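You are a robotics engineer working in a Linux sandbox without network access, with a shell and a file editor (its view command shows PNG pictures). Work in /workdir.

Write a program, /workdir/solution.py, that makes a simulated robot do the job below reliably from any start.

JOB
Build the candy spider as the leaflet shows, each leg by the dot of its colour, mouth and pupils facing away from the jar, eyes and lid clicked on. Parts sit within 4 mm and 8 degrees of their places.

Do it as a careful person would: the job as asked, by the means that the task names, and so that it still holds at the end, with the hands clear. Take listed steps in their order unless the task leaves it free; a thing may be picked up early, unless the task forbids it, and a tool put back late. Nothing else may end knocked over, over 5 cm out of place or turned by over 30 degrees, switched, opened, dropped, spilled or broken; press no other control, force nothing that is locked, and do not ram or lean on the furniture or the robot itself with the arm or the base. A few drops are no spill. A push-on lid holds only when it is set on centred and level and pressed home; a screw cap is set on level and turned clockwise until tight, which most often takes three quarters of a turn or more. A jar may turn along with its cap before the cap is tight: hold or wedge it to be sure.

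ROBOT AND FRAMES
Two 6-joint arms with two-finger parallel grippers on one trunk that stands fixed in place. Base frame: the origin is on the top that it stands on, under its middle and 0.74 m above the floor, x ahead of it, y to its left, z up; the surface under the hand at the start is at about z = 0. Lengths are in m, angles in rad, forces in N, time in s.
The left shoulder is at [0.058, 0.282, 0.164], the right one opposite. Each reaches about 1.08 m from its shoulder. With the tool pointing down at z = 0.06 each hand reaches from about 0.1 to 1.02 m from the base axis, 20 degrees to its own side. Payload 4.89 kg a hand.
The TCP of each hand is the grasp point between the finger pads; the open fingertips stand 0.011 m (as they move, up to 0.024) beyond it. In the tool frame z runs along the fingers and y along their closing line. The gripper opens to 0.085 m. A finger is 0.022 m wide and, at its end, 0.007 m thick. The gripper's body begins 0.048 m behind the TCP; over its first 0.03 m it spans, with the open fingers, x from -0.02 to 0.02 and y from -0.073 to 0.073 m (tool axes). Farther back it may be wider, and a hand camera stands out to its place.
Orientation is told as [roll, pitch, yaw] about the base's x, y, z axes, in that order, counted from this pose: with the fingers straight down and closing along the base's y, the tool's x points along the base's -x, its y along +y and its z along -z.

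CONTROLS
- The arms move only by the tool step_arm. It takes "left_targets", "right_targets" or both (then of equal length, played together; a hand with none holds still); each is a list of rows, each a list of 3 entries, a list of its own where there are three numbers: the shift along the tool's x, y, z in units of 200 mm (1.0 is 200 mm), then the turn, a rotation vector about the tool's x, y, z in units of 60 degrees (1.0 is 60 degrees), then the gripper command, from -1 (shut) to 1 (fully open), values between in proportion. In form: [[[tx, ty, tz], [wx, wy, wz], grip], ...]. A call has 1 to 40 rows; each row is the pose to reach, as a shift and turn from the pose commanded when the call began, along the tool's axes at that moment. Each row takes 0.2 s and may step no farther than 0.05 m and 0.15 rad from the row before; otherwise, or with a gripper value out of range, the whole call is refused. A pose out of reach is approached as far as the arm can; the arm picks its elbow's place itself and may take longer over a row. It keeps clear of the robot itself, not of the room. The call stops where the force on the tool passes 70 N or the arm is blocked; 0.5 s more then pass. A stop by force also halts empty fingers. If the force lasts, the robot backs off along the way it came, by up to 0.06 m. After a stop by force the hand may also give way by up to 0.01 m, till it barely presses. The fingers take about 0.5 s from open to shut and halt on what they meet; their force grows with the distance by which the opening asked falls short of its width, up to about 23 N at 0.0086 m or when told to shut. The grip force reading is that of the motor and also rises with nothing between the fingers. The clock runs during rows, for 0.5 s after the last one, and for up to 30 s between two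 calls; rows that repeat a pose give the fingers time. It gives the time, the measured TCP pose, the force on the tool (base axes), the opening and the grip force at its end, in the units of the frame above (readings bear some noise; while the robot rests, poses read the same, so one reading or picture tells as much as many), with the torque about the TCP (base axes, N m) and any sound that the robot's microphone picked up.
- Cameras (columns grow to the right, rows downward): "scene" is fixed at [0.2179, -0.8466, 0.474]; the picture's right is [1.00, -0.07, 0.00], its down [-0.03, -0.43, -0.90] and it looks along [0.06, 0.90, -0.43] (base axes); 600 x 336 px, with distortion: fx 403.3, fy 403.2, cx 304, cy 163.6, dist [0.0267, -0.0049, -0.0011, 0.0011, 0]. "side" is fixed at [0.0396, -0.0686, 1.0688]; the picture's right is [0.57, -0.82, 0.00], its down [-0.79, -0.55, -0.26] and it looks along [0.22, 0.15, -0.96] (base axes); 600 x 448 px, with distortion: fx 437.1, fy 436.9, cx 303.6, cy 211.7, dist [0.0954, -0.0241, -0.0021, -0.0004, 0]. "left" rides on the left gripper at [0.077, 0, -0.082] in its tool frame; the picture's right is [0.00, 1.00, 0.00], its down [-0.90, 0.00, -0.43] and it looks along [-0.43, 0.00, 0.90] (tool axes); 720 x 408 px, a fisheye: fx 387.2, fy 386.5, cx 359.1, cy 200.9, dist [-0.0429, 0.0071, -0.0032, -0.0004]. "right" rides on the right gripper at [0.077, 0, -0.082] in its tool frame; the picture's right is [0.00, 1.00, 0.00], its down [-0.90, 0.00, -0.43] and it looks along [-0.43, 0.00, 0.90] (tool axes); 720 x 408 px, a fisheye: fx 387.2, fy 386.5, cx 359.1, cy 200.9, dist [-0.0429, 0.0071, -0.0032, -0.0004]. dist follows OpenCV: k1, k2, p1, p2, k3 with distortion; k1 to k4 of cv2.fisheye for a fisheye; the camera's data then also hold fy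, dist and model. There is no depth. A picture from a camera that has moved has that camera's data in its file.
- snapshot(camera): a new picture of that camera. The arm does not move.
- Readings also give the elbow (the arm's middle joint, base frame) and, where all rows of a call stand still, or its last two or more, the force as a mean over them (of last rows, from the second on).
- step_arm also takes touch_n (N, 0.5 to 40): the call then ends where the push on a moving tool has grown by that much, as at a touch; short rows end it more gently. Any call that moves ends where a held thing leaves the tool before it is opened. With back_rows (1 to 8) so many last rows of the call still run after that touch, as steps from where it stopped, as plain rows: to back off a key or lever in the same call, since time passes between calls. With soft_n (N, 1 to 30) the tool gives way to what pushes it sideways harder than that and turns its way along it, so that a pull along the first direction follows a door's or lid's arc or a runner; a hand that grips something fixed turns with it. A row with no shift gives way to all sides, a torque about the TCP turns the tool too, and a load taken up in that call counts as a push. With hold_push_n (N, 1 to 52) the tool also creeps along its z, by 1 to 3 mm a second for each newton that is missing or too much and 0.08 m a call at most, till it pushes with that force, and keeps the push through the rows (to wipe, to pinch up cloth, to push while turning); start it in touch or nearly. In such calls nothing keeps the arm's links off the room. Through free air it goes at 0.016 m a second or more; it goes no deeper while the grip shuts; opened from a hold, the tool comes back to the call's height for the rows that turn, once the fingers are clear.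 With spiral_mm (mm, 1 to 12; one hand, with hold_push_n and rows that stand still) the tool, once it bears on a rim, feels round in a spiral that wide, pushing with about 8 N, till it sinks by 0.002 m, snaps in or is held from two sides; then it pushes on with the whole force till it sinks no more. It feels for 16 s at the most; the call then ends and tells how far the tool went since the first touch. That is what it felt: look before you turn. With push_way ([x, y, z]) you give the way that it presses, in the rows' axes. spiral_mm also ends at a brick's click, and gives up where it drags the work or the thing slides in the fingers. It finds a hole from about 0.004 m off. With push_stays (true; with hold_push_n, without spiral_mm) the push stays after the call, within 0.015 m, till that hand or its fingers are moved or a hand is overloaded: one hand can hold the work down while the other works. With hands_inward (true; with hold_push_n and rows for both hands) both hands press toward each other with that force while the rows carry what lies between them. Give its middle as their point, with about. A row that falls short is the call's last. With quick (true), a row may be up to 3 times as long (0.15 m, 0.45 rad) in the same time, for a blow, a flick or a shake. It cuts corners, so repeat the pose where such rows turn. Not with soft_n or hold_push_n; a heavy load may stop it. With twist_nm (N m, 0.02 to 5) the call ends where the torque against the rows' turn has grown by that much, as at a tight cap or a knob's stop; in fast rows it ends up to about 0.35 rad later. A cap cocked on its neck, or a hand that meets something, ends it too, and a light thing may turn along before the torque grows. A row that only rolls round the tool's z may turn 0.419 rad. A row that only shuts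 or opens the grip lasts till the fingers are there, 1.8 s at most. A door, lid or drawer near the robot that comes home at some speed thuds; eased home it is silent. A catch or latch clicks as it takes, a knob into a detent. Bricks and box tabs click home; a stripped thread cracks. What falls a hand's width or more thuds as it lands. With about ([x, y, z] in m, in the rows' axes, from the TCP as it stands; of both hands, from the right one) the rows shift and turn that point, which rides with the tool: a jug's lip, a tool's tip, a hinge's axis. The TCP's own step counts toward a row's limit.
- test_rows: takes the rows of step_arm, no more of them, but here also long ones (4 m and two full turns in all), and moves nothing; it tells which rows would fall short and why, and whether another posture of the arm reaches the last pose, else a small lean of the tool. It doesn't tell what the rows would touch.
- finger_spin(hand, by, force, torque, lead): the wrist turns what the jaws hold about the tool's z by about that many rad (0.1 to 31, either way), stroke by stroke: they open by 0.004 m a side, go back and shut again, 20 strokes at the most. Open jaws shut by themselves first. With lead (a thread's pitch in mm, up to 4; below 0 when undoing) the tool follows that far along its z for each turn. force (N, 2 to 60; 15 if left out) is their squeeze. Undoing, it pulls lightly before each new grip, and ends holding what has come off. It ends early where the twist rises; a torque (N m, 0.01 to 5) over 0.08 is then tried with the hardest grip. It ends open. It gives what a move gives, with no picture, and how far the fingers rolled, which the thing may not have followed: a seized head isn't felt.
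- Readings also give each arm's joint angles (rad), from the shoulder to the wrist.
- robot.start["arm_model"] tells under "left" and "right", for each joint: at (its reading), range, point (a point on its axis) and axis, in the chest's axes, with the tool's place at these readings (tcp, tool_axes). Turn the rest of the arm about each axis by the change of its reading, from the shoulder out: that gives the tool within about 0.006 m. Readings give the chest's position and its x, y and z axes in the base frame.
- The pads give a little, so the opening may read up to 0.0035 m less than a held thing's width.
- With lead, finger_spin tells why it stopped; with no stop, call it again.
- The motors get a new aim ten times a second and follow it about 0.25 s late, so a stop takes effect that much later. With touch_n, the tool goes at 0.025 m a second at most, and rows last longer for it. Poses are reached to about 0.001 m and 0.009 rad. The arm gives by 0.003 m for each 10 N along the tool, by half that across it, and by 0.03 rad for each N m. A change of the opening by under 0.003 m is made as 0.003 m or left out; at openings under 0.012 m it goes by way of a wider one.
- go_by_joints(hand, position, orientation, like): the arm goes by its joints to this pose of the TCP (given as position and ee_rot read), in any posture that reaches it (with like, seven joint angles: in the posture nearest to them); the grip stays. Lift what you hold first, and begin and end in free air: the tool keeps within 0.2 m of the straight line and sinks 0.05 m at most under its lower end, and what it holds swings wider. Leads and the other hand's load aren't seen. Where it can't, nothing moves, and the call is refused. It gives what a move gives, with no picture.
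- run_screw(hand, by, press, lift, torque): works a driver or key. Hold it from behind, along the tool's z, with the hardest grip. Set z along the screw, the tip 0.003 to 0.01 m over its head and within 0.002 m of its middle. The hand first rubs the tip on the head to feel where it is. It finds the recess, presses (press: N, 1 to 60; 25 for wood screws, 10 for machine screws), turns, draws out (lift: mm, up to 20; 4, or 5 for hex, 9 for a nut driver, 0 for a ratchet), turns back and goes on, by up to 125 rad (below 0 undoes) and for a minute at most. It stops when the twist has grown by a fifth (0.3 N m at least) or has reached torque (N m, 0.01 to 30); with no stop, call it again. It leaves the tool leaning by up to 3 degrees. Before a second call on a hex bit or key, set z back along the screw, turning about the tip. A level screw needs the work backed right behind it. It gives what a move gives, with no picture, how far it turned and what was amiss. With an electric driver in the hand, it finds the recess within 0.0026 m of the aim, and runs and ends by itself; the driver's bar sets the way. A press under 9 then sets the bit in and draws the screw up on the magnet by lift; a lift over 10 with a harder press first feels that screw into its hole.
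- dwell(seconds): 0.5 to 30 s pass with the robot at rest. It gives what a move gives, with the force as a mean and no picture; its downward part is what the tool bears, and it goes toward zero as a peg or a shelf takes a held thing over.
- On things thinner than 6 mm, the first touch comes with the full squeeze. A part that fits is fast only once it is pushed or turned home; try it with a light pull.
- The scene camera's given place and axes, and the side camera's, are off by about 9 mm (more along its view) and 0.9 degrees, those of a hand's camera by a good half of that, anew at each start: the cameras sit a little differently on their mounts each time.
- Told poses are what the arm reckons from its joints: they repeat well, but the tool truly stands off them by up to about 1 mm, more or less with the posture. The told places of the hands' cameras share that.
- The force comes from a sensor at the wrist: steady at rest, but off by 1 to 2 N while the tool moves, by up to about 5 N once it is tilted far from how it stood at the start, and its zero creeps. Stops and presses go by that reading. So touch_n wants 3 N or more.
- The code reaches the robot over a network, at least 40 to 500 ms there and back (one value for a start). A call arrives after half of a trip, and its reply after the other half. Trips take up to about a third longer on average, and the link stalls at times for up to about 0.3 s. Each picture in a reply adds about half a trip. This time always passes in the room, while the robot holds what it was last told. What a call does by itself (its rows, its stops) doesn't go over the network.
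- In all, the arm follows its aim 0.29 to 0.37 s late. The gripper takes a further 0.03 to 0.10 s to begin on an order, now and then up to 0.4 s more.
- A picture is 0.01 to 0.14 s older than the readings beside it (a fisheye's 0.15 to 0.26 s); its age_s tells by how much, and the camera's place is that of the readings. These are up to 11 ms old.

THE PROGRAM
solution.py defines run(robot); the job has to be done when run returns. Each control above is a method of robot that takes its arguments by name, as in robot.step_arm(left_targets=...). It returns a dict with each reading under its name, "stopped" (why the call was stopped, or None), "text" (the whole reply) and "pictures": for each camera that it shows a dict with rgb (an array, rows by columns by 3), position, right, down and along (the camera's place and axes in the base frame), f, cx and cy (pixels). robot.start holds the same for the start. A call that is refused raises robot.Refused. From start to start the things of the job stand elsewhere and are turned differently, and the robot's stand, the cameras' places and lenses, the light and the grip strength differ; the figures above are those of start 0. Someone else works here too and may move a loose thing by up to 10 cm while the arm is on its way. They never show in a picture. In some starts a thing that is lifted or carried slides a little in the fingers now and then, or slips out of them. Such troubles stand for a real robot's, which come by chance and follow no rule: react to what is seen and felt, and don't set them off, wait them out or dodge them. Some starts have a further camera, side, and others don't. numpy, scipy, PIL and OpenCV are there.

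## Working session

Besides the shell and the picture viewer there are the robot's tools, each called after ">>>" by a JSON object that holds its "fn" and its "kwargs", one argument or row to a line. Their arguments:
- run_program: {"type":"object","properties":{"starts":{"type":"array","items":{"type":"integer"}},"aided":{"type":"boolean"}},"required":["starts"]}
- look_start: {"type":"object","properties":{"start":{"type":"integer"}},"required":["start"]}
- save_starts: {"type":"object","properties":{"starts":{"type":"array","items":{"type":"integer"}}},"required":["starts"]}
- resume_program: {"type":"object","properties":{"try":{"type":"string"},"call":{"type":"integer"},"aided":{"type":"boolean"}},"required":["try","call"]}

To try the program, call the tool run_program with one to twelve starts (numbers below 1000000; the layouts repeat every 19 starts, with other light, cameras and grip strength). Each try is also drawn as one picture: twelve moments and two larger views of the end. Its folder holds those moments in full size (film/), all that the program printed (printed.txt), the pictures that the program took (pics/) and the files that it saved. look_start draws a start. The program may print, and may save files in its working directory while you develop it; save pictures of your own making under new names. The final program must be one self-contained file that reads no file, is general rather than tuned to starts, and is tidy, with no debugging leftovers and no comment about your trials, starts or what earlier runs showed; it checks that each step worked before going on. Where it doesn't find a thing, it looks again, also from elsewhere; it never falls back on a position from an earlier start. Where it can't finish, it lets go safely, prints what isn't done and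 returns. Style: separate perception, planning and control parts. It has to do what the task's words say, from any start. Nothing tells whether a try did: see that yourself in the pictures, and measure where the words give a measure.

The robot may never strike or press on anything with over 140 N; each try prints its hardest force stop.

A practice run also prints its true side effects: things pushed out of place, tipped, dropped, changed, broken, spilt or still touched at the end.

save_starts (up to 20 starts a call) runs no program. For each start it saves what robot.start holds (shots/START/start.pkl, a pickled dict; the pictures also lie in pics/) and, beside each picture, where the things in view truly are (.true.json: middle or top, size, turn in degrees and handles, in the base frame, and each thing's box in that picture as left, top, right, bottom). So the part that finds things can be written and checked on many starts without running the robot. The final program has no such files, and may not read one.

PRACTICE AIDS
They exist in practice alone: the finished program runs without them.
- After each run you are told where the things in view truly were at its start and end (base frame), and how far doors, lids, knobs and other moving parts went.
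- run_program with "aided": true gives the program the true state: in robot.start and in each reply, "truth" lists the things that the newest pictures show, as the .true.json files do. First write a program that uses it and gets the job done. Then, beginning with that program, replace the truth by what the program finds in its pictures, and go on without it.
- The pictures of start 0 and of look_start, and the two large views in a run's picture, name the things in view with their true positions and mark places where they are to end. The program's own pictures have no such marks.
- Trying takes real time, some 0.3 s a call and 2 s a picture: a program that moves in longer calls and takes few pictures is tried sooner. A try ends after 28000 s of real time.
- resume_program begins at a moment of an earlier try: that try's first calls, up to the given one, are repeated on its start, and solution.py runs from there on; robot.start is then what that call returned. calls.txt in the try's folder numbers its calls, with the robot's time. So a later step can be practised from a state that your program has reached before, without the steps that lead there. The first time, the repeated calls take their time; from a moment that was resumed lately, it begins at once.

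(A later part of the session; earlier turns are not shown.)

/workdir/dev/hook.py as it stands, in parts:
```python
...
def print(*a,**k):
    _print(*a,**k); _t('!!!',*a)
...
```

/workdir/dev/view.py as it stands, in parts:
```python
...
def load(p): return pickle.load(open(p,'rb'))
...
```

```bash
cd /workdir && grep -n "doesn't go in\|doesn't sit in its place" solution.py; grep -n "^def \|^class \|^    def " solution.py | sed -n 1,220p; sed -n 60,110p runs/030_start2001/calls.txt
```

```text
1958:        raise Setback("the part doesn't go in")
1998:            raise Setback("the part doesn't sit in its place")
26:def norm(v):
30:def unit(v):
34:def ramp(values, low, high):
38:def rot(vector):
42:def rotvec(matrix):
46:def pose(axes=None, place=(0, 0, 0)):
54:def inv(frame):
58:def apply(frame, points):
62:def shifted(frame, by):
66:def twist(values):
70:def untwist(frame):
74:def gap(a, b):
79:def swing(a, b):
85:def heading(azimuth, tilt=np.pi / 2):
90:def tilt_of(frame):
94:def circle(count):
98:def spread_directions(count):
113:def lathe(profile, at=(0, 0, 0), axis=Z, sides=24):
119:def rod(a, b, radius):
123:def ball(at, radius):
127:def box(low, high):
131:class Model:
134:    def __init__(self, pieces, is_round=False):
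146:    def depths(self, origin, rays):
154:    def scatter(self, index, count):
164:    def skin(self):
171:    def tree(self):
175:    def spots(self):
193:class Grip:
202:class Cue:
211:class Kind:
234:def fingertip(opening):
240:def gripper_boxes(opening_mm):
252:def gripper_model(opening_mm, fingers_only=False):
256:def grips_about(point, closing, best, width, depths, pitches, **qualities):
270:def waist_grips(height, width, depths, **qualities):
277:def make_leg(name, colour, knee, bend, foot):
299:def make_head():
311:def make_eye():
321:def make_jar():
331:def make_lid():
341:def make_body():
354:def make_fixtures():
383:class Thing:
395:    def middle(self):
399:    def lowest(self):
403:class Scene:
406:    def __init__(self):
410:    def move(self, thing, frame):
417:    def forget(self, thing):
422:    def solids(self, skip=()):
430:    def wall(self):
434:    def floor(self, points, margin=0.0):
441:    def floors(self, place):
446:class Camera:
449:    def __init__(self):
454:class View:
457:    def __init__(self, picture, camera, tool, grippers):
466:    def pose(self):
469:    def project(self, points, frame=None):
477:    def rays(self, pixels):
485:    def shows(self, pixels, border=2):
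489:    def image(self):
494:    def likeness(self, colour):
500:    def classify(self, colour):
524:    def prominence(self, colour):
533:    def gaudiness(self, warm, cold):
546:    def reaches(self, rays, distances, solids):
556:    def uncovered(self, solids):
570:def disc(size):
574:def closed(image, size):
579:def sample(image, pixels):
584:def nearest(views, place, count):
590:def table_grid(x, y, z, step):
595:def balance_colours(views):
605:def sightings(cue, views, solids):
626:class ColourScore:
629:    def __init__(self, model, views, solids):
641:    def __call__(self, poses):
653:class ShadeScore:
658:    def __init__(self, model, views, solids, middle):
668:    def __call__(self, poses):
680:def jostled(poses, middle, shift, turn, random):
688:def resting_poses(kind, place, floor, spread, count, upright, random):
701:def climb(score, poses, keep, shift, turn):
718:class Outline:
721:    def __init__(self, view, model, frame, solids, reach):
731:    def trace(self, model, frame):
748:    def visible(self, model, frame, solids, pieces):
760:    def find_edges(self):
781:    def slopes(self, frame, pivot):
787:    def match(self, expected, blur):
794:def best_shift(outlines, slopes, ranges):
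807:class Fit:
814:def fit_edges(model, start, views, solids, slack, pivot=None, firm=None):
846:def level_slack(shift, turn, height=0.5 * MM):
851:def free_slack(shift, turn):
855:def locate(kind, place, spread, views, solids, floors, hint=None, upright=False):
867:    def rate(start, slack, bonus=0.0):
892:def refit(kind, start, views, solids, pivot, firm):
906:def refit_seated(kind, seat, views, solids):
910:def refit_held(kind, grip, tool, views, solids):
916:def register(views, body, solids):
925:def locate_board(body, views):
944:def dot_colours(body, views):
951:def calibrate(camera, views, body):
968:    def placed(values):
971:    def misses(values):
1004:def chain(*capsules):
1013:def box_gap(boxes, frame, points):
1020:def ball_gap(a, b):
1028:class Slot:
1037:    def pose(self):
1041:def leaflet_steps(body, colours):
1054:class Move:
1062:class Posture:
1065:    def __init__(self, side, tool):
1080:    def axes(self, roll):
1087:    def balls(self):
1102:class Planner:
1105:    def __init__(self, scene, hands):
1109:    def room(self, hand, tool, opening, skip=(), load=None, partner=None):
1139:    def gap_to(model, frame, boxes, tool, limbs, cargo):
1155:    def glide(side, start, end):
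1166:    def route(self, hand, goal):
1193:    def detours(hand, goal):
1210:    def view_pose(self, hand, target, direction, distance):
1225:    def exposure(self, hand, thing, place):
1236:    def viewpoints(self, hand, thing, distance, liking=None):
1260:    def observer_poses(self, hand):
1267:    def overview_poses(hand, attempt):
1277:    def calibration_poses(self, hand, target):
1289:    def pressing_poses(self, hand, thing, top):
1297:    def sight_free(hand, tool, place, target):
1303:    def parking(hand):
1307:    def hover(kind, goal):
1311:    def can_handle(self, hand, thing, grip, frame, opening, margin, partner=None):
1320:    def opening_for(self, hand, thing, grip, frame, margin, partner=None):
1327:    def grips_on(thing):
1343:    def pick_cost(self, hand, thing, grip):
1353:    def choose(self, thing, goals, steepest, focus, holder=None):
1380:    def to_seat(self, thing, slot, holder=None):
1385:    def free_spots(self, thing):
1398:    def is_open(self, thing, spot, azimuth):
1404:    def to_rest(self, thing, holder=None):
1421:    def handover(self, thing, slot):
1433:    def taking(self, giver, thing, lift, slot):
1455:class Setback(Exception):
1459:class Mishap(Setback):
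1463:class OutOfReach(Setback):
1467:class Missing(Setback):
1471:class BodyLost(Setback):
1476:class Load:
1483:class Hand:
1486:    def __init__(self, robot, side):
1493:    def read(self, reply):
1502:    def reckon(self, goal, stopped):
1512:    def send(self, poses, **options):
1536:    def follow(self, poses, stride=0.045, **options):
1552:    def shift(self, by, stride=0.008, **options):
1555:    def set_opening(self, opening):
1560:    def back_off(self):
1563:    def grasp(self, thing, grip):
1578:    def line_up(self, frame):
1587:    def lower(self, height, push):
1591:    def release(self):
1596:    def drag(self, frame):
1602:    def press(self, top, force):
1609:    def look(self):
1623:class Scout:
1626:    def __init__(self, scene, planner, hands):
1630:    def go(self, hand, tool):
1639:    def park(self, hand, insist=True):
1651:    def visit(self, hand, poses):
1663:    def pictures(self, hand, poses, count=None):
1671:    def overview(self, attempt):
1681:    def find_body(self):
1695:    def note_board(self, views):
1700:    def first_look(self):
1716:    def candidates(self, kind, views):
1724:    def close_views(self, thing, count, liking=None):
1735:    def survey(self, thing):
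1757:    def search(self, kind):
1767:    def find(self, kind, near):
1779:    def follow_up(self, thing):
1787:    def confirm(self, hand, thing):
1796:    def track(self, views, slot):
1808:    def measure_hold(self, hand, views):
1820:def misfit(thing, frame):
1826:class Builder:
1829:    def __init__(self, robot):
1837:    def build(self):
1851:    def persist(self, slot):
1863:    def fill(self, slot):
1886:    def lay_anew(self, thing):
1895:    def centre_body(self):
1905:    def take(self, move, thing):
1916:    def pick(self, move, thing):
1921:    def hand_over(self, lift, move, thing):
1934:    def put_down(self, move):
1943:    def insert(self, hand, slot, seat):
1960:    def align(self, hand, slot, seat):
1977:    def measure(self, hand, slot):
1983:    def inspect(self, hand, slot, thing):
2000:    def click_on(self, hand, thing, clicks):
2013:    def recover(self):
2034:    def let_go(self, hand):
2044:    def finish(self):
2059:def run(robot):
60 154.5 s step_arm
61 154.7 s snapshot
62 163.1 s step_arm
63 164.3 s step_arm
64 164.5 s snapshot
65 167.6 s step_arm
66 169.0 s step_arm
67 170.9 s step_arm
68 179.7 s step_arm
69 186.8 s step_arm
70 187.0 s snapshot
71 187.3 s snapshot
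72 187.6 s snapshot
73 189.3 s step_arm
74 190.6 s step_arm
75 190.7 s snapshot
76 191.0 s snapshot
77 192.8 s step_arm
78 194.0 s step_arm
79 194.1 s snapshot
80 194.4 s snapshot
81 196.1 s step_arm
82 197.4 s step_arm
83 197.5 s snapshot
84 197.8 s snapshot
85 200.0 s step_arm
86 201.2 s step_arm
87 202.4 s step_arm
88 202.6 s snapshot
89 202.8 s snapshot
90 204.6 s step_arm
91 204.8 s snapshot
92 205.0 s snapshot
93 206.8 s step_arm
94 208.1 s step_arm
95 208.2 s snapshot
96 208.5 s snapshot
97 210.3 s step_arm
98 211.5 s step_arm
99 213.4 s step_arm
100 213.5 s snapshot
101 213.8 s snapshot
102 215.5 s step_arm
103 215.7 s snapshot
104 216.0 s snapshot
105 217.7 s step_arm
106 218.9 s step_arm
107 219.1 s snapshot
108 219.4 s snapshot
109 221.2 s step_arm
110 222.4 s step_arm
```

View /workdir/runs/030_start2001/film.png

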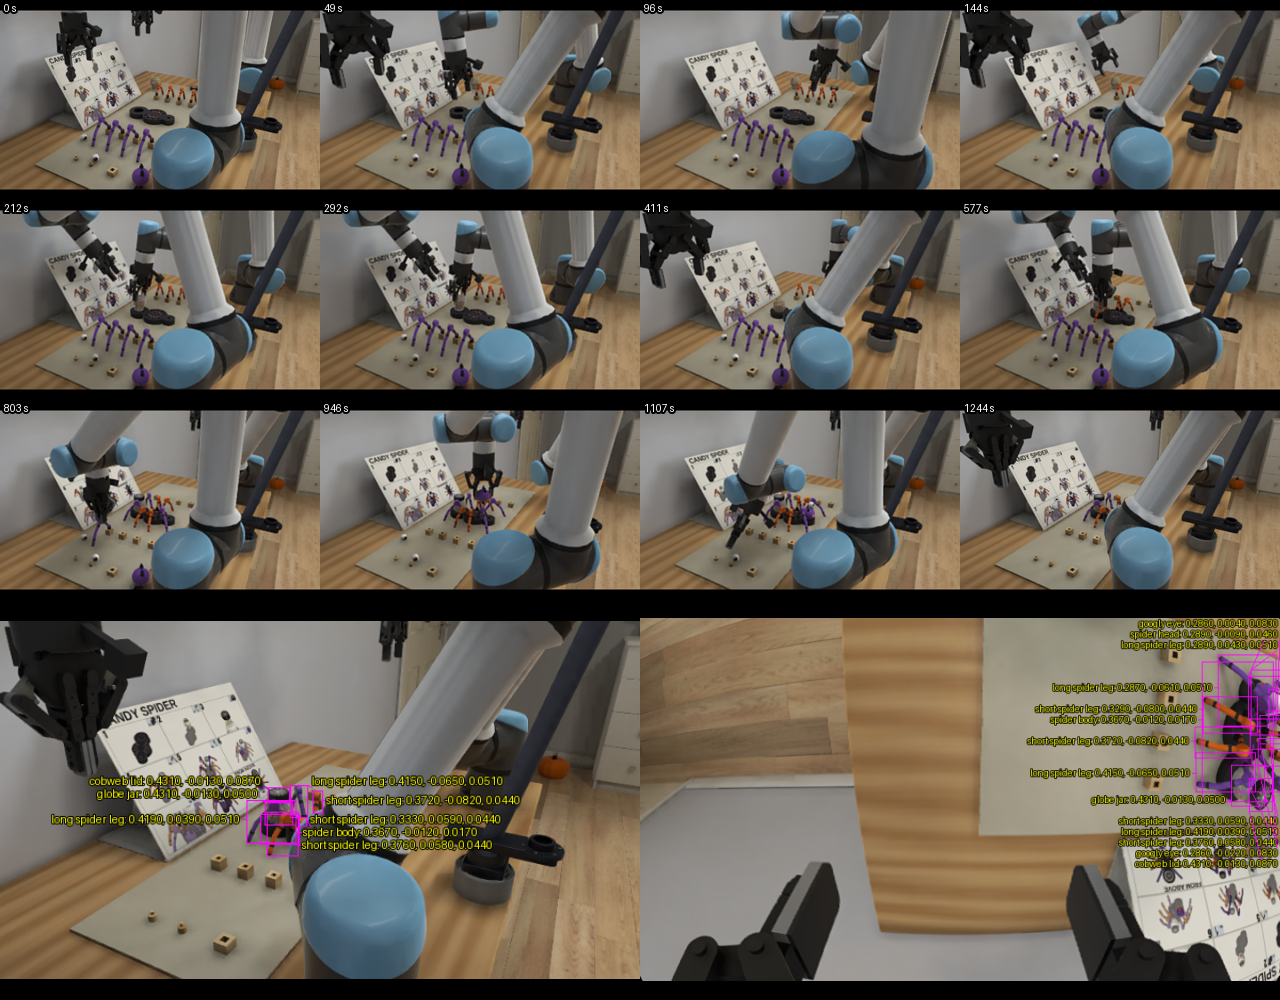

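```bash
cd /workdir && sed -n 1826,2060p solution.py; sed -n 1483,1622p solution.py; sed -n 1796,1824p solution.py; sed -n 318,353p solution.py
```

```text
class Builder:
    """Fills the spider's slots one by one, and checks each."""

    def __init__(self, robot):
        self.hands = left, right = [Hand(robot, side) for side in SIDES]
        left.other, right.other = right, left
        self.scene = Scene()
        self.planner = Planner(self.scene, self.hands)
        self.scout = Scout(self.scene, self.planner, self.hands)
        self.slots, self.setback = [], None

    def build(self):
        """Take the leaflet's steps in their order, as far as they can be done."""
        for _ in range(3):
            try:
                self.slots = leaflet_steps(self.scout.body, self.scout.first_look())
                break
            except Setback as setback:
                print(f'first look: {setback}')
        for slot in self.slots:
            self.persist(slot)
            if slot.thing is None:
                break
        self.finish()

    def persist(self, slot):
        """Try for a slot till it is filled, or there is no more hope."""
        for _ in range(ATTEMPTS):
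            try:
                self.recover()
                self.fill(slot)
            except Setback as setback:
                print(f'{slot.name}: {setback}')
                self.setback = setback
            if slot.thing or isinstance(self.setback, Missing):
                return

    def fill(self, slot):
        """Put a part into a slot, or else lay one so that it can go there next time."""
        if slot.kind is JAR or not slot.kind.stands:
            self.centre_body()
        thing = self.scout.find(slot.kind, slot.pose[:3, 3])
        move = self.planner.to_seat(thing, slot)
        if move:
            self.pick(move, thing)
        else:
            lift, move = self.planner.handover(thing, slot)
            if move is None:
                self.lay_anew(thing)
                return
            self.pick(lift, thing)
            self.hand_over(lift, move, thing)
        clicks = sum(hand.clicks for hand in self.hands)
        seat = inv(slot.base.thing.pose) @ move.goal
        self.insert(move.hand, slot, seat)
        self.inspect(move.hand, slot, thing)
        if slot.kind.clicks:
            self.click_on(move.hand, thing, clicks)
        slot.thing, thing.base, thing.pose = thing, slot.base.thing, slot.pose

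    def lay_anew(self, thing):
        """Move a part to a free spot, turned so that it is easier to take."""
        move = self.planner.to_rest(thing)
        if move is None:
            thing.sure, thing.balks = False, thing.balks + 1
            raise Setback(f'there is no way to take the {thing.kind.name}')
        self.pick(move, thing)
        self.put_down(move)

    def centre_body(self):
        """Slide the body back between the stands if it has been moved, so that the legs have room."""
        body, home = self.scout.body, shifted(self.scene.board, BODY_TOP * Z)
        move = self.planner.choose(body, [home], 0.3, home[:3, 3]) if gap(body.pose, home)[0] > 0.02 else None
        if move:
            self.take(move, body)
            move.hand.drag(home)
            self.scene.move(body, home)
            self.scout.find_body()

    def take(self, move, thing):
        """Go to a part, check that it is still there, and grasp it."""
        thing.sure = False
        hand, tool = move.hand, thing.pose @ move.grip.tool
        self.planner.failed.append((hand, tool))
        self.scout.park(hand.other)
        self.scout.go(hand, shifted(tool, -APPROACH * tool[:3, 2]))
        hand.set_opening(move.opening)
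        self.scout.confirm(hand, thing)
        hand.grasp(thing, move.grip)

    def pick(self, move, thing):
        self.take(move, thing)
        move.hand.shift(Z * (thing.kind.stroke + 0.012))
        self.planner.failed.pop()

    def hand_over(self, lift, move, thing):
        """Pass the held part to the other hand, which takes it as it has to go into its slot."""
        giver, taker = lift.hand, move.hand
        self.scout.go(giver, lift.goal @ inv(giver.load.hold))
        taker.set_opening(move.opening)
        for _ in range(2):
            tool = thing.pose @ move.grip.tool
            self.scout.go(taker, shifted(tool, -APPROACH * tool[:3, 2]))
            self.scout.measure_hold(giver, [taker.look(), giver.look()])
        taker.grasp(thing, move.grip)
        giver.release()
        self.scout.park(giver)

    def put_down(self, move):
        """Set the held part on the board, by touch."""
        hand, thing = move.hand, move.hand.load.thing
        self.scout.go(hand, shifted(move.goal, APPROACH * Z) @ inv(hand.load.hold))
        hand.lower(move.goal[2, 3] - SET_DOWN - 0.004, 3.5)
        hand.release()
        if not thing.kind.stands and tilt_of(move.goal) < 1.3:
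            hand.dropped = thing

    def insert(self, hand, slot, seat):
        """Carry the held part to its seat, line it up by sight, lower it by touch and let go."""
        thing, base = hand.load.thing, slot.base.thing
        self.scout.go(hand, shifted(self.planner.hover(slot.kind, base.pose @ seat), 4 * MM * Z) @ inv(hand.load.hold))
        self.scout.pictures(hand.other, self.planner.observer_poses(hand), 1)
        for nudge in NUDGES:
            self.align(hand, slot, shifted(seat, base.pose[:3, :3].T @ (hand.tool[:3, :2] @ nudge * (X + Y))))
            hand.lower((base.pose @ seat)[2, 3] - 0.5 * MM, slot.kind.push)
            self.measure(hand, slot)
            distance, angle = misfit(thing, base.pose @ seat)
            proud = (thing.pose - base.pose @ seat)[2, 3]
            if proud < (4.5 if slot.kind.clicks else 3) * MM and distance < 6 * MM and angle < 0.12:
                hand.release()
                return
            hand.shift(Z * (self.planner.hover(slot.kind, base.pose @ seat) - thing.pose)[2, 3])
        raise Setback("the part doesn't go in")

    def align(self, hand, slot, seat):
        """Bring the held part to just above its seat."""
        thing = hand.load.thing
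        for _ in range(4):
            self.measure(hand, slot)
            goal = slot.base.thing.pose @ seat
            hover = self.planner.hover(slot.kind, goal)
            distance, angle = norm((thing.pose - hover)[:2, 3]), misfit(thing, hover)[1]
            if distance > 0.008 or angle > 0.1:
                grip = Grip(inv(hand.load.hold), hand.width)
                if not self.planner.can_handle(hand, thing, grip, goal, hand.width + RELEASE, 0):
                    raise Setback('the part has slid too far in the fingers')
                self.scout.go(hand, hover @ inv(hand.load.hold))
            hand.line_up(hover)
            if distance < 2 * MM and angle < 0.035:
                return

    def measure(self, hand, slot):
        """Measure the spider and the held part with both cameras."""
        views = [hand.look(), hand.other.look()]
        self.scout.track(views, slot)
        self.scout.measure_hold(hand, views)

    def inspect(self, hand, slot, thing):
        """Check that a part sits in its slot; an eye is seen from the front, for its pupil."""
        views = []
        if slot.kind is EYE:
            views = self.scout.close_views(thing, 3, lambda way: 1.4 * way @ (slot.pose[:3, 0] + Z))
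        views = views or [hand.look(), hand.other.look()]
        self.scout.track(views, slot)
        solids = self.scene.solids([thing])
        if slot.kind is EYE:
            fit = locate(EYE, thing.middle, 3 * MM, views, solids, [slot.pose[2, 3]], upright=True)
        else:
            fit = refit_seated(slot.kind, slot.pose, views, solids)
        thing.pose = fit.pose
        distance, angle = misfit(thing, slot.pose)
        if fit.support < 0.7 * slot.kind.proof or distance > 3.5 * MM or angle > slot.kind.leeway:
            raise Setback("the part doesn't sit in its place")

    def click_on(self, hand, thing, clicks):
        """Press a seated part home with the fingertips; clicks is how many had been heard before it was set on."""
        top = apply(thing.pose, thing.kind.model.outline[:, 2].max() * Z)
        for hand in (hand, hand.other):
            self.scout.park(hand.other)
            if any(self.scout.visit(hand, self.planner.pressing_poses(hand, thing, top))):
                hand.set_opening(0.0)
                for force in (24, 36):
                    hand.press(top[2], force)
                    if sum(hand.clicks for hand in self.hands) > clicks:
                        return
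        raise Setback("the part doesn't click")

    def recover(self):
        """After a setback: get the hands clear, put down what they hold, and find what has moved."""
        setback, self.setback = self.setback, None
        for hand in self.hands:
            if isinstance(setback, Mishap) and hand.tool[2, 3] < 0.2 and not hand.load:
                hand.shift(0.03 * Z, touch_n=15)
        for hand in self.hands:
            if hand.load:
                if not hand.other.load:
                    self.scout.park(hand.other)
                hand.shift(0.03 * Z, touch_n=15)
        if isinstance(setback, BodyLost):
            self.scout.find_body()
        for hand in self.hands:
            if hand.load:
                self.let_go(hand)
        for hand in self.hands:
            if hand.dropped:
                thing, hand.dropped = hand.dropped, None
                self.scout.follow_up(thing)

    def let_go(self, hand):
        """Put the held part down: in a free spot, or else on whatever is beneath it."""
        thing, move = hand.load.thing, self.planner.to_rest(hand.load.thing, hand)
        if move and self.planner.route(hand, shifted(move.goal, APPROACH * Z) @ inv(hand.load.hold)):
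            self.put_down(move)
        else:
            hand.lower(thing.pose[2, 3] - thing.lowest, 3.5)
            hand.release()
            hand.dropped = thing

    def finish(self):
        """Leave the hands empty and clear, and tell what isn't done."""
        for hand in self.hands:
            try:
                if hand.load:
                    hand.shift(0.03 * Z, touch_n=15)
                    self.let_go(hand)
                self.scout.park(hand)
            except Setback as setback:
                print(f'{hand.side} hand: {setback}')
        undone = [slot.name for slot in self.slots if slot.thing is None]
        if undone or not self.slots:
            print(f"Not done: {', '.join(undone) or 'the whole spider'}.")


def run(robot):
    Builder(robot).build()
class Hand:
    """One arm with its gripper and camera. tool is the pose as read, aim the pose as commanded."""

    def __init__(self, robot, side):
        self.robot, self.side = robot, side
        self.camera, self.other, self.load, self.dropped = Camera(), None, None, None
        self.clicks = 0
        self.read(robot.start)
        self.aim, self.opening = self.tool, min(self.width, OPEN)

    def read(self, reply):
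        axes = Rotation.from_euler('xyz', reply[self.side + '_ee_rot']).as_matrix() @ DOWN
        self.tool = pose(axes, reply[self.side + '_position'])
        self.width = max(reply[self.side + '_grip_width'], 0.0)
        if self.load:
            self.load.thing.pose = self.tool @ self.load.hold
            if self.width < self.load.grip.width / 2:
                self.dropped, self.load = self.load.thing, None

    def reckon(self, goal, stopped):
        """Keep track of the commanded pose, which each reading tells only to about 0.5 mm."""
        if stopped:
            along = unit((goal - self.aim)[:3, 3])
            goal = shifted(goal, along * (along @ (self.tool - goal)[:3, 3]))
        miss = untwist(inv(goal) @ self.tool)
        if norm(miss[:3]) < 2 * MM and norm(miss[3:]) < 0.014:
            miss *= np.repeat([0.25, 0.2 * (gap(self.aim, goal)[1] > 0.05)], 3)
        self.aim = goal @ twist(miss)

    def send(self, poses, **options):
        """One call of step_arm; true if it ended early."""
        steps = [untwist(inv(self.aim) @ tool) for tool in poses]
        grip = float(2 * self.opening / OPEN - 1)
        rows = [[(step[:3] / 0.2).tolist(), (step[3:] / (np.pi / 3)).tolist(), grip] for step in steps]
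        loads = [hand for hand in (self, self.other) if hand.load]
        try:
            reply = self.robot.step_arm(**{self.side + '_targets': rows}, **options)
        except self.robot.Refused as refusal:
            raise Setback(f'a move of the {self.side} hand was refused: {refusal}') from refusal
        self.read(reply)
        self.other.read(reply)
        self.reckon(poses[-1], reply['stopped'] is not None)
        self.clicks += any('snap' in line or 'click' in line for line in reply['text'].splitlines() if 'heard' in line)
        for hand in loads:
            if not hand.load:
                raise Mishap(f'the {hand.dropped.kind.name} left the fingers')
            if hand.width < hand.load.grip.width - 6 * MM:
                hand.load.grip = replace(hand.load.grip, width=hand.width)
                raise Mishap(f'the {hand.load.thing.kind.name} slipped in the fingers')
        if 'out of reach' in reply['text']:
            raise OutOfReach(f'the {self.side} hand fell short of its aim')
        return reply['stopped'] is not None

    def follow(self, poses, stride=0.045, **options):
        """Move through poses; true if a touch ended the move."""
        poses = list(poses)
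        while poses:
            rows, last = [], self.aim
            while poses and len(rows) < 39 and gap(self.aim, last)[1] < 2.7:
                step = untwist(inv(last) @ poses[0])
                count = int(max(norm(step[:3]) / stride, norm(step[3:]) / 0.135)) + 1
                last = poses.pop(0) if count == 1 else last @ twist(step / count)
                rows.append(last)
            if self.send(rows + rows[-1:], **options):
                if 'touch_n' not in options:
                    raise Mishap(f'the {self.side} hand was stopped on its way')
                return True
        return False

    def shift(self, by, stride=0.008, **options):
        return self.follow([shifted(self.aim, by)], stride, **options)

    def set_opening(self, opening):
        if abs(opening - self.opening) > MM:
            self.opening = opening
            self.send([self.aim] * 2)

    def back_off(self):
        self.shift(-APPROACH * self.aim[:3, 2], 0.012)

    def grasp(self, thing, grip):
        """From the approach pose, close the fingers on a part."""
        tool, opening = thing.pose @ grip.tool, self.opening
        if self.follow([shifted(tool, -0.8 * APPROACH * tool[:3, 2]), tool], 0.005, touch_n=5):
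            if gap(self.tool, tool)[0] > 2.5 * MM:
                self.back_off()
                raise Setback(f'the fingers met something on their way to the {thing.kind.name}')
            grip = replace(grip, tool=inv(thing.pose) @ self.aim)
        self.set_opening(0.0)
        if abs(self.width - grip.width) > 4 * MM:
            self.set_opening(opening)
            self.back_off()
            raise Setback(f'the fingers did not close on the {thing.kind.name}')
        self.load = Load(thing, grip, inv(grip.tool))

    def line_up(self, frame):
        """Bring the held part to a nearby pose, with most care for the end that leads into the seat."""
        thing, tool = self.load.thing, frame @ inv(self.load.hold)
        if gap(self.tool, tool)[1] > 0.012:
            self.follow([tool], 0.008)
        tip = thing.kind.model.outline[:, 2].min() * Z
        place = self.tool[:3, 3] + apply(frame, tip) - apply(thing.pose, tip)
        self.follow([pose(self.aim[:3, :3], place)], 0.008)

    def lower(self, height, push):
        """Lower the held part's origin to a height, or till it takes a force of push."""
        self.shift(Z * (height - self.load.thing.pose[2, 3]), 2 * MM, touch_n=push)

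    def release(self):
        self.load = None
        self.set_opening(min(self.width + RELEASE, OPEN))
        self.back_off()

    def drag(self, frame):
        """Slide the held part over the board to a pose, and let go."""
        tool, self.load = frame @ inv(self.load.hold), None
        self.follow([tool], 0.004, touch_n=20)
        self.release()

    def press(self, top, force):
        """Press down with the shut fingers on what lies beneath them at the height top."""
        start = self.aim
        self.shift(Z * (top + fingertip(0.0) + 3 * MM - start[2, 3]), 0.005, touch_n=5)
        self.shift(-0.018 * Z, 1.5 * MM, touch_n=force)
        self.follow([start], 0.008)

    def look(self):
        picture = self.robot.snapshot(camera=self.side)['pictures'][self.side]
        grippers = [(gripper_model(round(hand.width / MM), hand is self), hand.tool) for hand in (self, self.other)]
        return View(picture, self.camera, self.tool, grippers)


# ----------------------------------------------------------------------------------------------
# The job
# ----------------------------------------------------------------------------------------------

ATTEMPTS = 12
NUDGES = np.array([(0, 0), (1.5, 0), (-1.5, 0), (0, 1.3), (0, -1.3), (3, 0), (-3, 0), (1.5, 1.3), (-1.5, -1.3)]) * MM


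    def track(self, views, slot):
        """Measure the body in views of the spider, and the head too if the slot sits on that."""
        fit = register(views, self.body.pose, self.scene.solids([self.body]))
        if fit.support < BODY.proof:
            raise BodyLost('the body is no longer where it was')
        self.scene.move(self.body, fit.pose)
        if slot.base.kind is HEAD:
            head = slot.base.thing
            fit = refit_seated(HEAD, slot.base.pose, views, self.scene.solids([head]))
            if fit.support > 0.75 * HEAD.proof:
                self.scene.move(head, fit.pose)

    def measure_hold(self, hand, views):
        """Find how the held part lies in the fingers."""
        load, thing = hand.load, hand.load.thing
        fit = refit_held(thing.kind, load.grip, hand.tool, views, self.scene.solids([thing]))
        if fit.support < 0.6 * thing.kind.proof:
            raise Setback(f"the {thing.kind.name} doesn't lie in the fingers as it should")
        thing.pose, load.hold = fit.pose, inv(hand.tool) @ fit.pose
        distance, angle = gap(load.hold, inv(load.grip.tool))
        if distance > 6 * MM or angle > 0.12:
            load.grip = replace(load.grip, tool=inv(load.hold), play=0.03)


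def misfit(thing, frame):
    """Distance and angle by which a part is off a pose; a round part may have any turn."""
    distance = norm(thing.middle - apply(frame, thing.kind.model.middle))
    return distance, tilt_of(inv(frame) @ thing.pose) if thing.kind.model.round else gap(thing.pose, frame)[1]

                wobble=0.5, proof=0.5, stroke=0.008, leeway=0.08, clicks=True)


def make_jar():
    globe = [(20.1, 19.5), (26.2, 26), (28.7, 34), (29.9, 43), (29.2, 52), (25.2, 60), (20.2, 66)]
    pieces = [(lathe([(20, 0), (20, 22)], sides=32), CANDY),
              (lathe([(21, 64), (19.1, 69), (19.1, 76)], sides=32), GLASS),
              (lathe(globe, sides=32), CANDY)]
    return Kind('jar', Model(pieces, True), Cue(GREEN, 0.04, 0.027), waist_grips(44, 58, [12, 7]),
                lies_on=np.array([heading(azimuth, tilt) for azimuth in circle(8) for tilt in (1.3, 1.85)]),
                proof=0.32, stroke=0.016)


def make_lid():
    pieces = [(lathe([(22.7, 0), (22.7, 14.3), (22, 15)], sides=32), DARK), (lathe([(18.5, 14), (18.5, 15.1)]), WEB)]
    return Kind('lid', Model(pieces, True), Cue(DARK, 0.012, 0.023), waist_grips(8, 46, [5, 2.5, 0.5]),
                stroke=0.009, clicks=True)


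LEG_PLACES = [(np.radians(angle), ORANGE if abs(abs(angle) - 90) < 30 else PURPLE)
              for angle in (-73, -107, 73, 107, 39, -39, 141, -141)]


def make_body():
    pieces = [(lathe([(radius, -22), (radius, 0)], (x, 0, 0), sides=48), DARK)
              for x, radius in ((0, 50.7), (78, 39.7), (-62, 26.7))]
    pieces += [(lathe([(3.5, -1), (3.5, 0.1)], 25.5 * heading(azimuth), sides=16), colour)
               for azimuth, colour in LEG_PLACES]
    neck_grips = [grip for side in (Y, -Y) for grip in grips_about((-62, 0, -11), side, -Z, 53.4, [5], [0, -15, 15])]
    return Kind('body', Model(pieces), Cue(DARK, BODY_TOP, 0.06), neck_grips)


LEG_STANDS = [pose(rot(Z * np.sign(y) * np.pi / 2), np.array([x, y, 26]) * MM)
              for y in (-185, 185) for x in (-90, -30, 30, 90)]
```

```bash
cd /workdir && ./py - <<'EOF'
import cv2, glob, json, numpy as np, os
fs=sorted(glob.glob('runs/030_start2001/pics/*.png'))
sel=[f for f in fs if 78<=int(os.path.basename(f)[:3])<=200]
print([os.path.basename(f) for f in sel])
for side in ('left','right'):
    ims=[]
    for f in sel:
        if side in os.path.basename(f):
            im=cv2.imread(f); j=json.load(open(f[:-4]+'.json'))
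            print(os.path.basename(f), np.round(j.get('position'),4))
            im=im[108:408,210:510].copy()
            cv2.putText(im,os.path.basename(f)[:3],(5,20),0,0.7,(0,255,255),2)
            ims.append(im)
    ims=ims[:24]
    while len(ims)%6: ims.append(np.zeros_like(ims[0]))
    cv2.imwrite(f'/tmp/j2001_{side}.png',np.vstack([np.hstack(ims[i:i+6]) for i in range(0,len(ims),6)]))
EOF
```

```text
['078_right.png', '082_right.png', '089_left.png', '090_right.png', '091_left.png', '095_right.png', '096_left.png', '099_right.png', '100_left.png', '103_right.png', '104_left.png', '109_right.png', '110_left.png', '112_right.png', '113_left.png', '116_right.png', '117_left.png', '122_right.png', '123_left.png', '125_right.png', '126_left.png', '129_right.png', '130_left.png', '133_right.png', '134_left.png', '138_right.png', '139_left.png', '143_right.png', '144_left.png', '146_right.png', '147_left.png', '151_right.png', '152_left.png', '154_right.png', '155_left.png', '158_right.png', '159_left.png', '162_right.png', '163_left.png', '167_right.png', '168_left.png', '170_right.png', '171_left.png', '175_right.png', '176_left.png', '178_right.png', '179_left.png', '183_right.png', '184_left.png', '188_right.png', '189_left.png', '191_right.png', '192_left.png', '195_right.png', '196_left.png', '200_right.png']
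089_left.png [0.6084 0.0878 0.2079]
091_left.png [0.6084 0.0878 0.208 ]
096_left.png [0.6084 0.0878 0.208 ]
100_left.png [0.6084 0.0878 0.208 ]
104_left.png [0.6084 0.0878 0.208 ]
110_left.png [0.6084 0.0879 0.208 ]
113_left.png [0.6084 0.0878 0.208 ]
117_left.png [0.6084 0.0878 0.208 ]
123_left.png [0.6084 0.0879 0.208 ]
126_left.png [0.6084 0.0879 0.208 ]
130_left.png [0.6084 0.0878 0.208 ]
134_left.png [0.6084 0.0878 0.208 ]
139_left.png [0.6084 0.0879 0.208 ]
144_left.png [0.6084 0.0878 0.208 ]
147_left.png [0.6084 0.0879 0.208 ]
152_left.png [0.6084 0.0878 0.208 ]
155_left.png [0.6084 0.0878 0.208 ]
159_left.png [0.6084 0.0878 0.208 ]
163_left.png [0.6083 0.0879 0.208 ]
168_left.png [0.6084 0.0878 0.208 ]
171_left.png [0.6084 0.0878 0.208 ]
176_left.png [0.6084 0.0878 0.208 ]
179_left.png [0.6084 0.0879 0.208 ]
184_left.png [0.6084 0.0878 0.208 ]
189_left.png [0.6084 0.0878 0.208 ]
192_left.png [0.6084 0.0878 0.208 ]
196_left.png [0.6084 0.0878 0.208 ]
078_right.png [ 0.4441 -0.1965  0.1403]
082_right.png [ 0.5818 -0.2693  0.1828]
090_right.png [ 0.355  -0.0108  0.1687]
095_right.png [ 0.3594 -0.013   0.1685]
099_right.png [ 0.3541 -0.0144  0.1647]
103_right.png [ 0.3564 -0.0141  0.1672]
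109_right.png [ 0.3407 -0.0164  0.1624]
112_right.png [ 0.3415 -0.0176  0.165 ]
116_right.png [ 0.3385 -0.0173  0.1677]
122_right.png [ 0.3417 -0.0145  0.1644]
125_right.png [ 0.3415 -0.0146  0.1697]
129_right.png [ 0.3438 -0.0187  0.1644]
133_right.png [ 0.34   -0.0163  0.1665]
138_right.png [ 0.3436 -0.0173  0.1641]
143_right.png [ 0.3397 -0.0159  0.1618]
146_right.png [ 0.3394 -0.0162  0.1651]
151_right.png [ 0.3384 -0.0147  0.1618]
154_right.png [ 0.3384 -0.0149  0.1656]
158_right.png [ 0.3424 -0.0194  0.1657]
162_right.png [ 0.3382 -0.0172  0.1644]
167_right.png [ 0.3377 -0.0163  0.1607]
170_right.png [ 0.3379 -0.0162  0.1623]
175_right.png [ 0.3394 -0.0143  0.1616]
178_right.png [ 0.3392 -0.0139  0.1638]
183_right.png [ 0.3465 -0.0159  0.1665]
188_right.png [ 0.3431 -0.0132  0.1634]
191_right.png [ 0.3432 -0.0132  0.1652]
195_right.png [ 0.3465 -0.0124  0.1694]
200_right.png [ 0.3387 -0.0104  0.1667]
```

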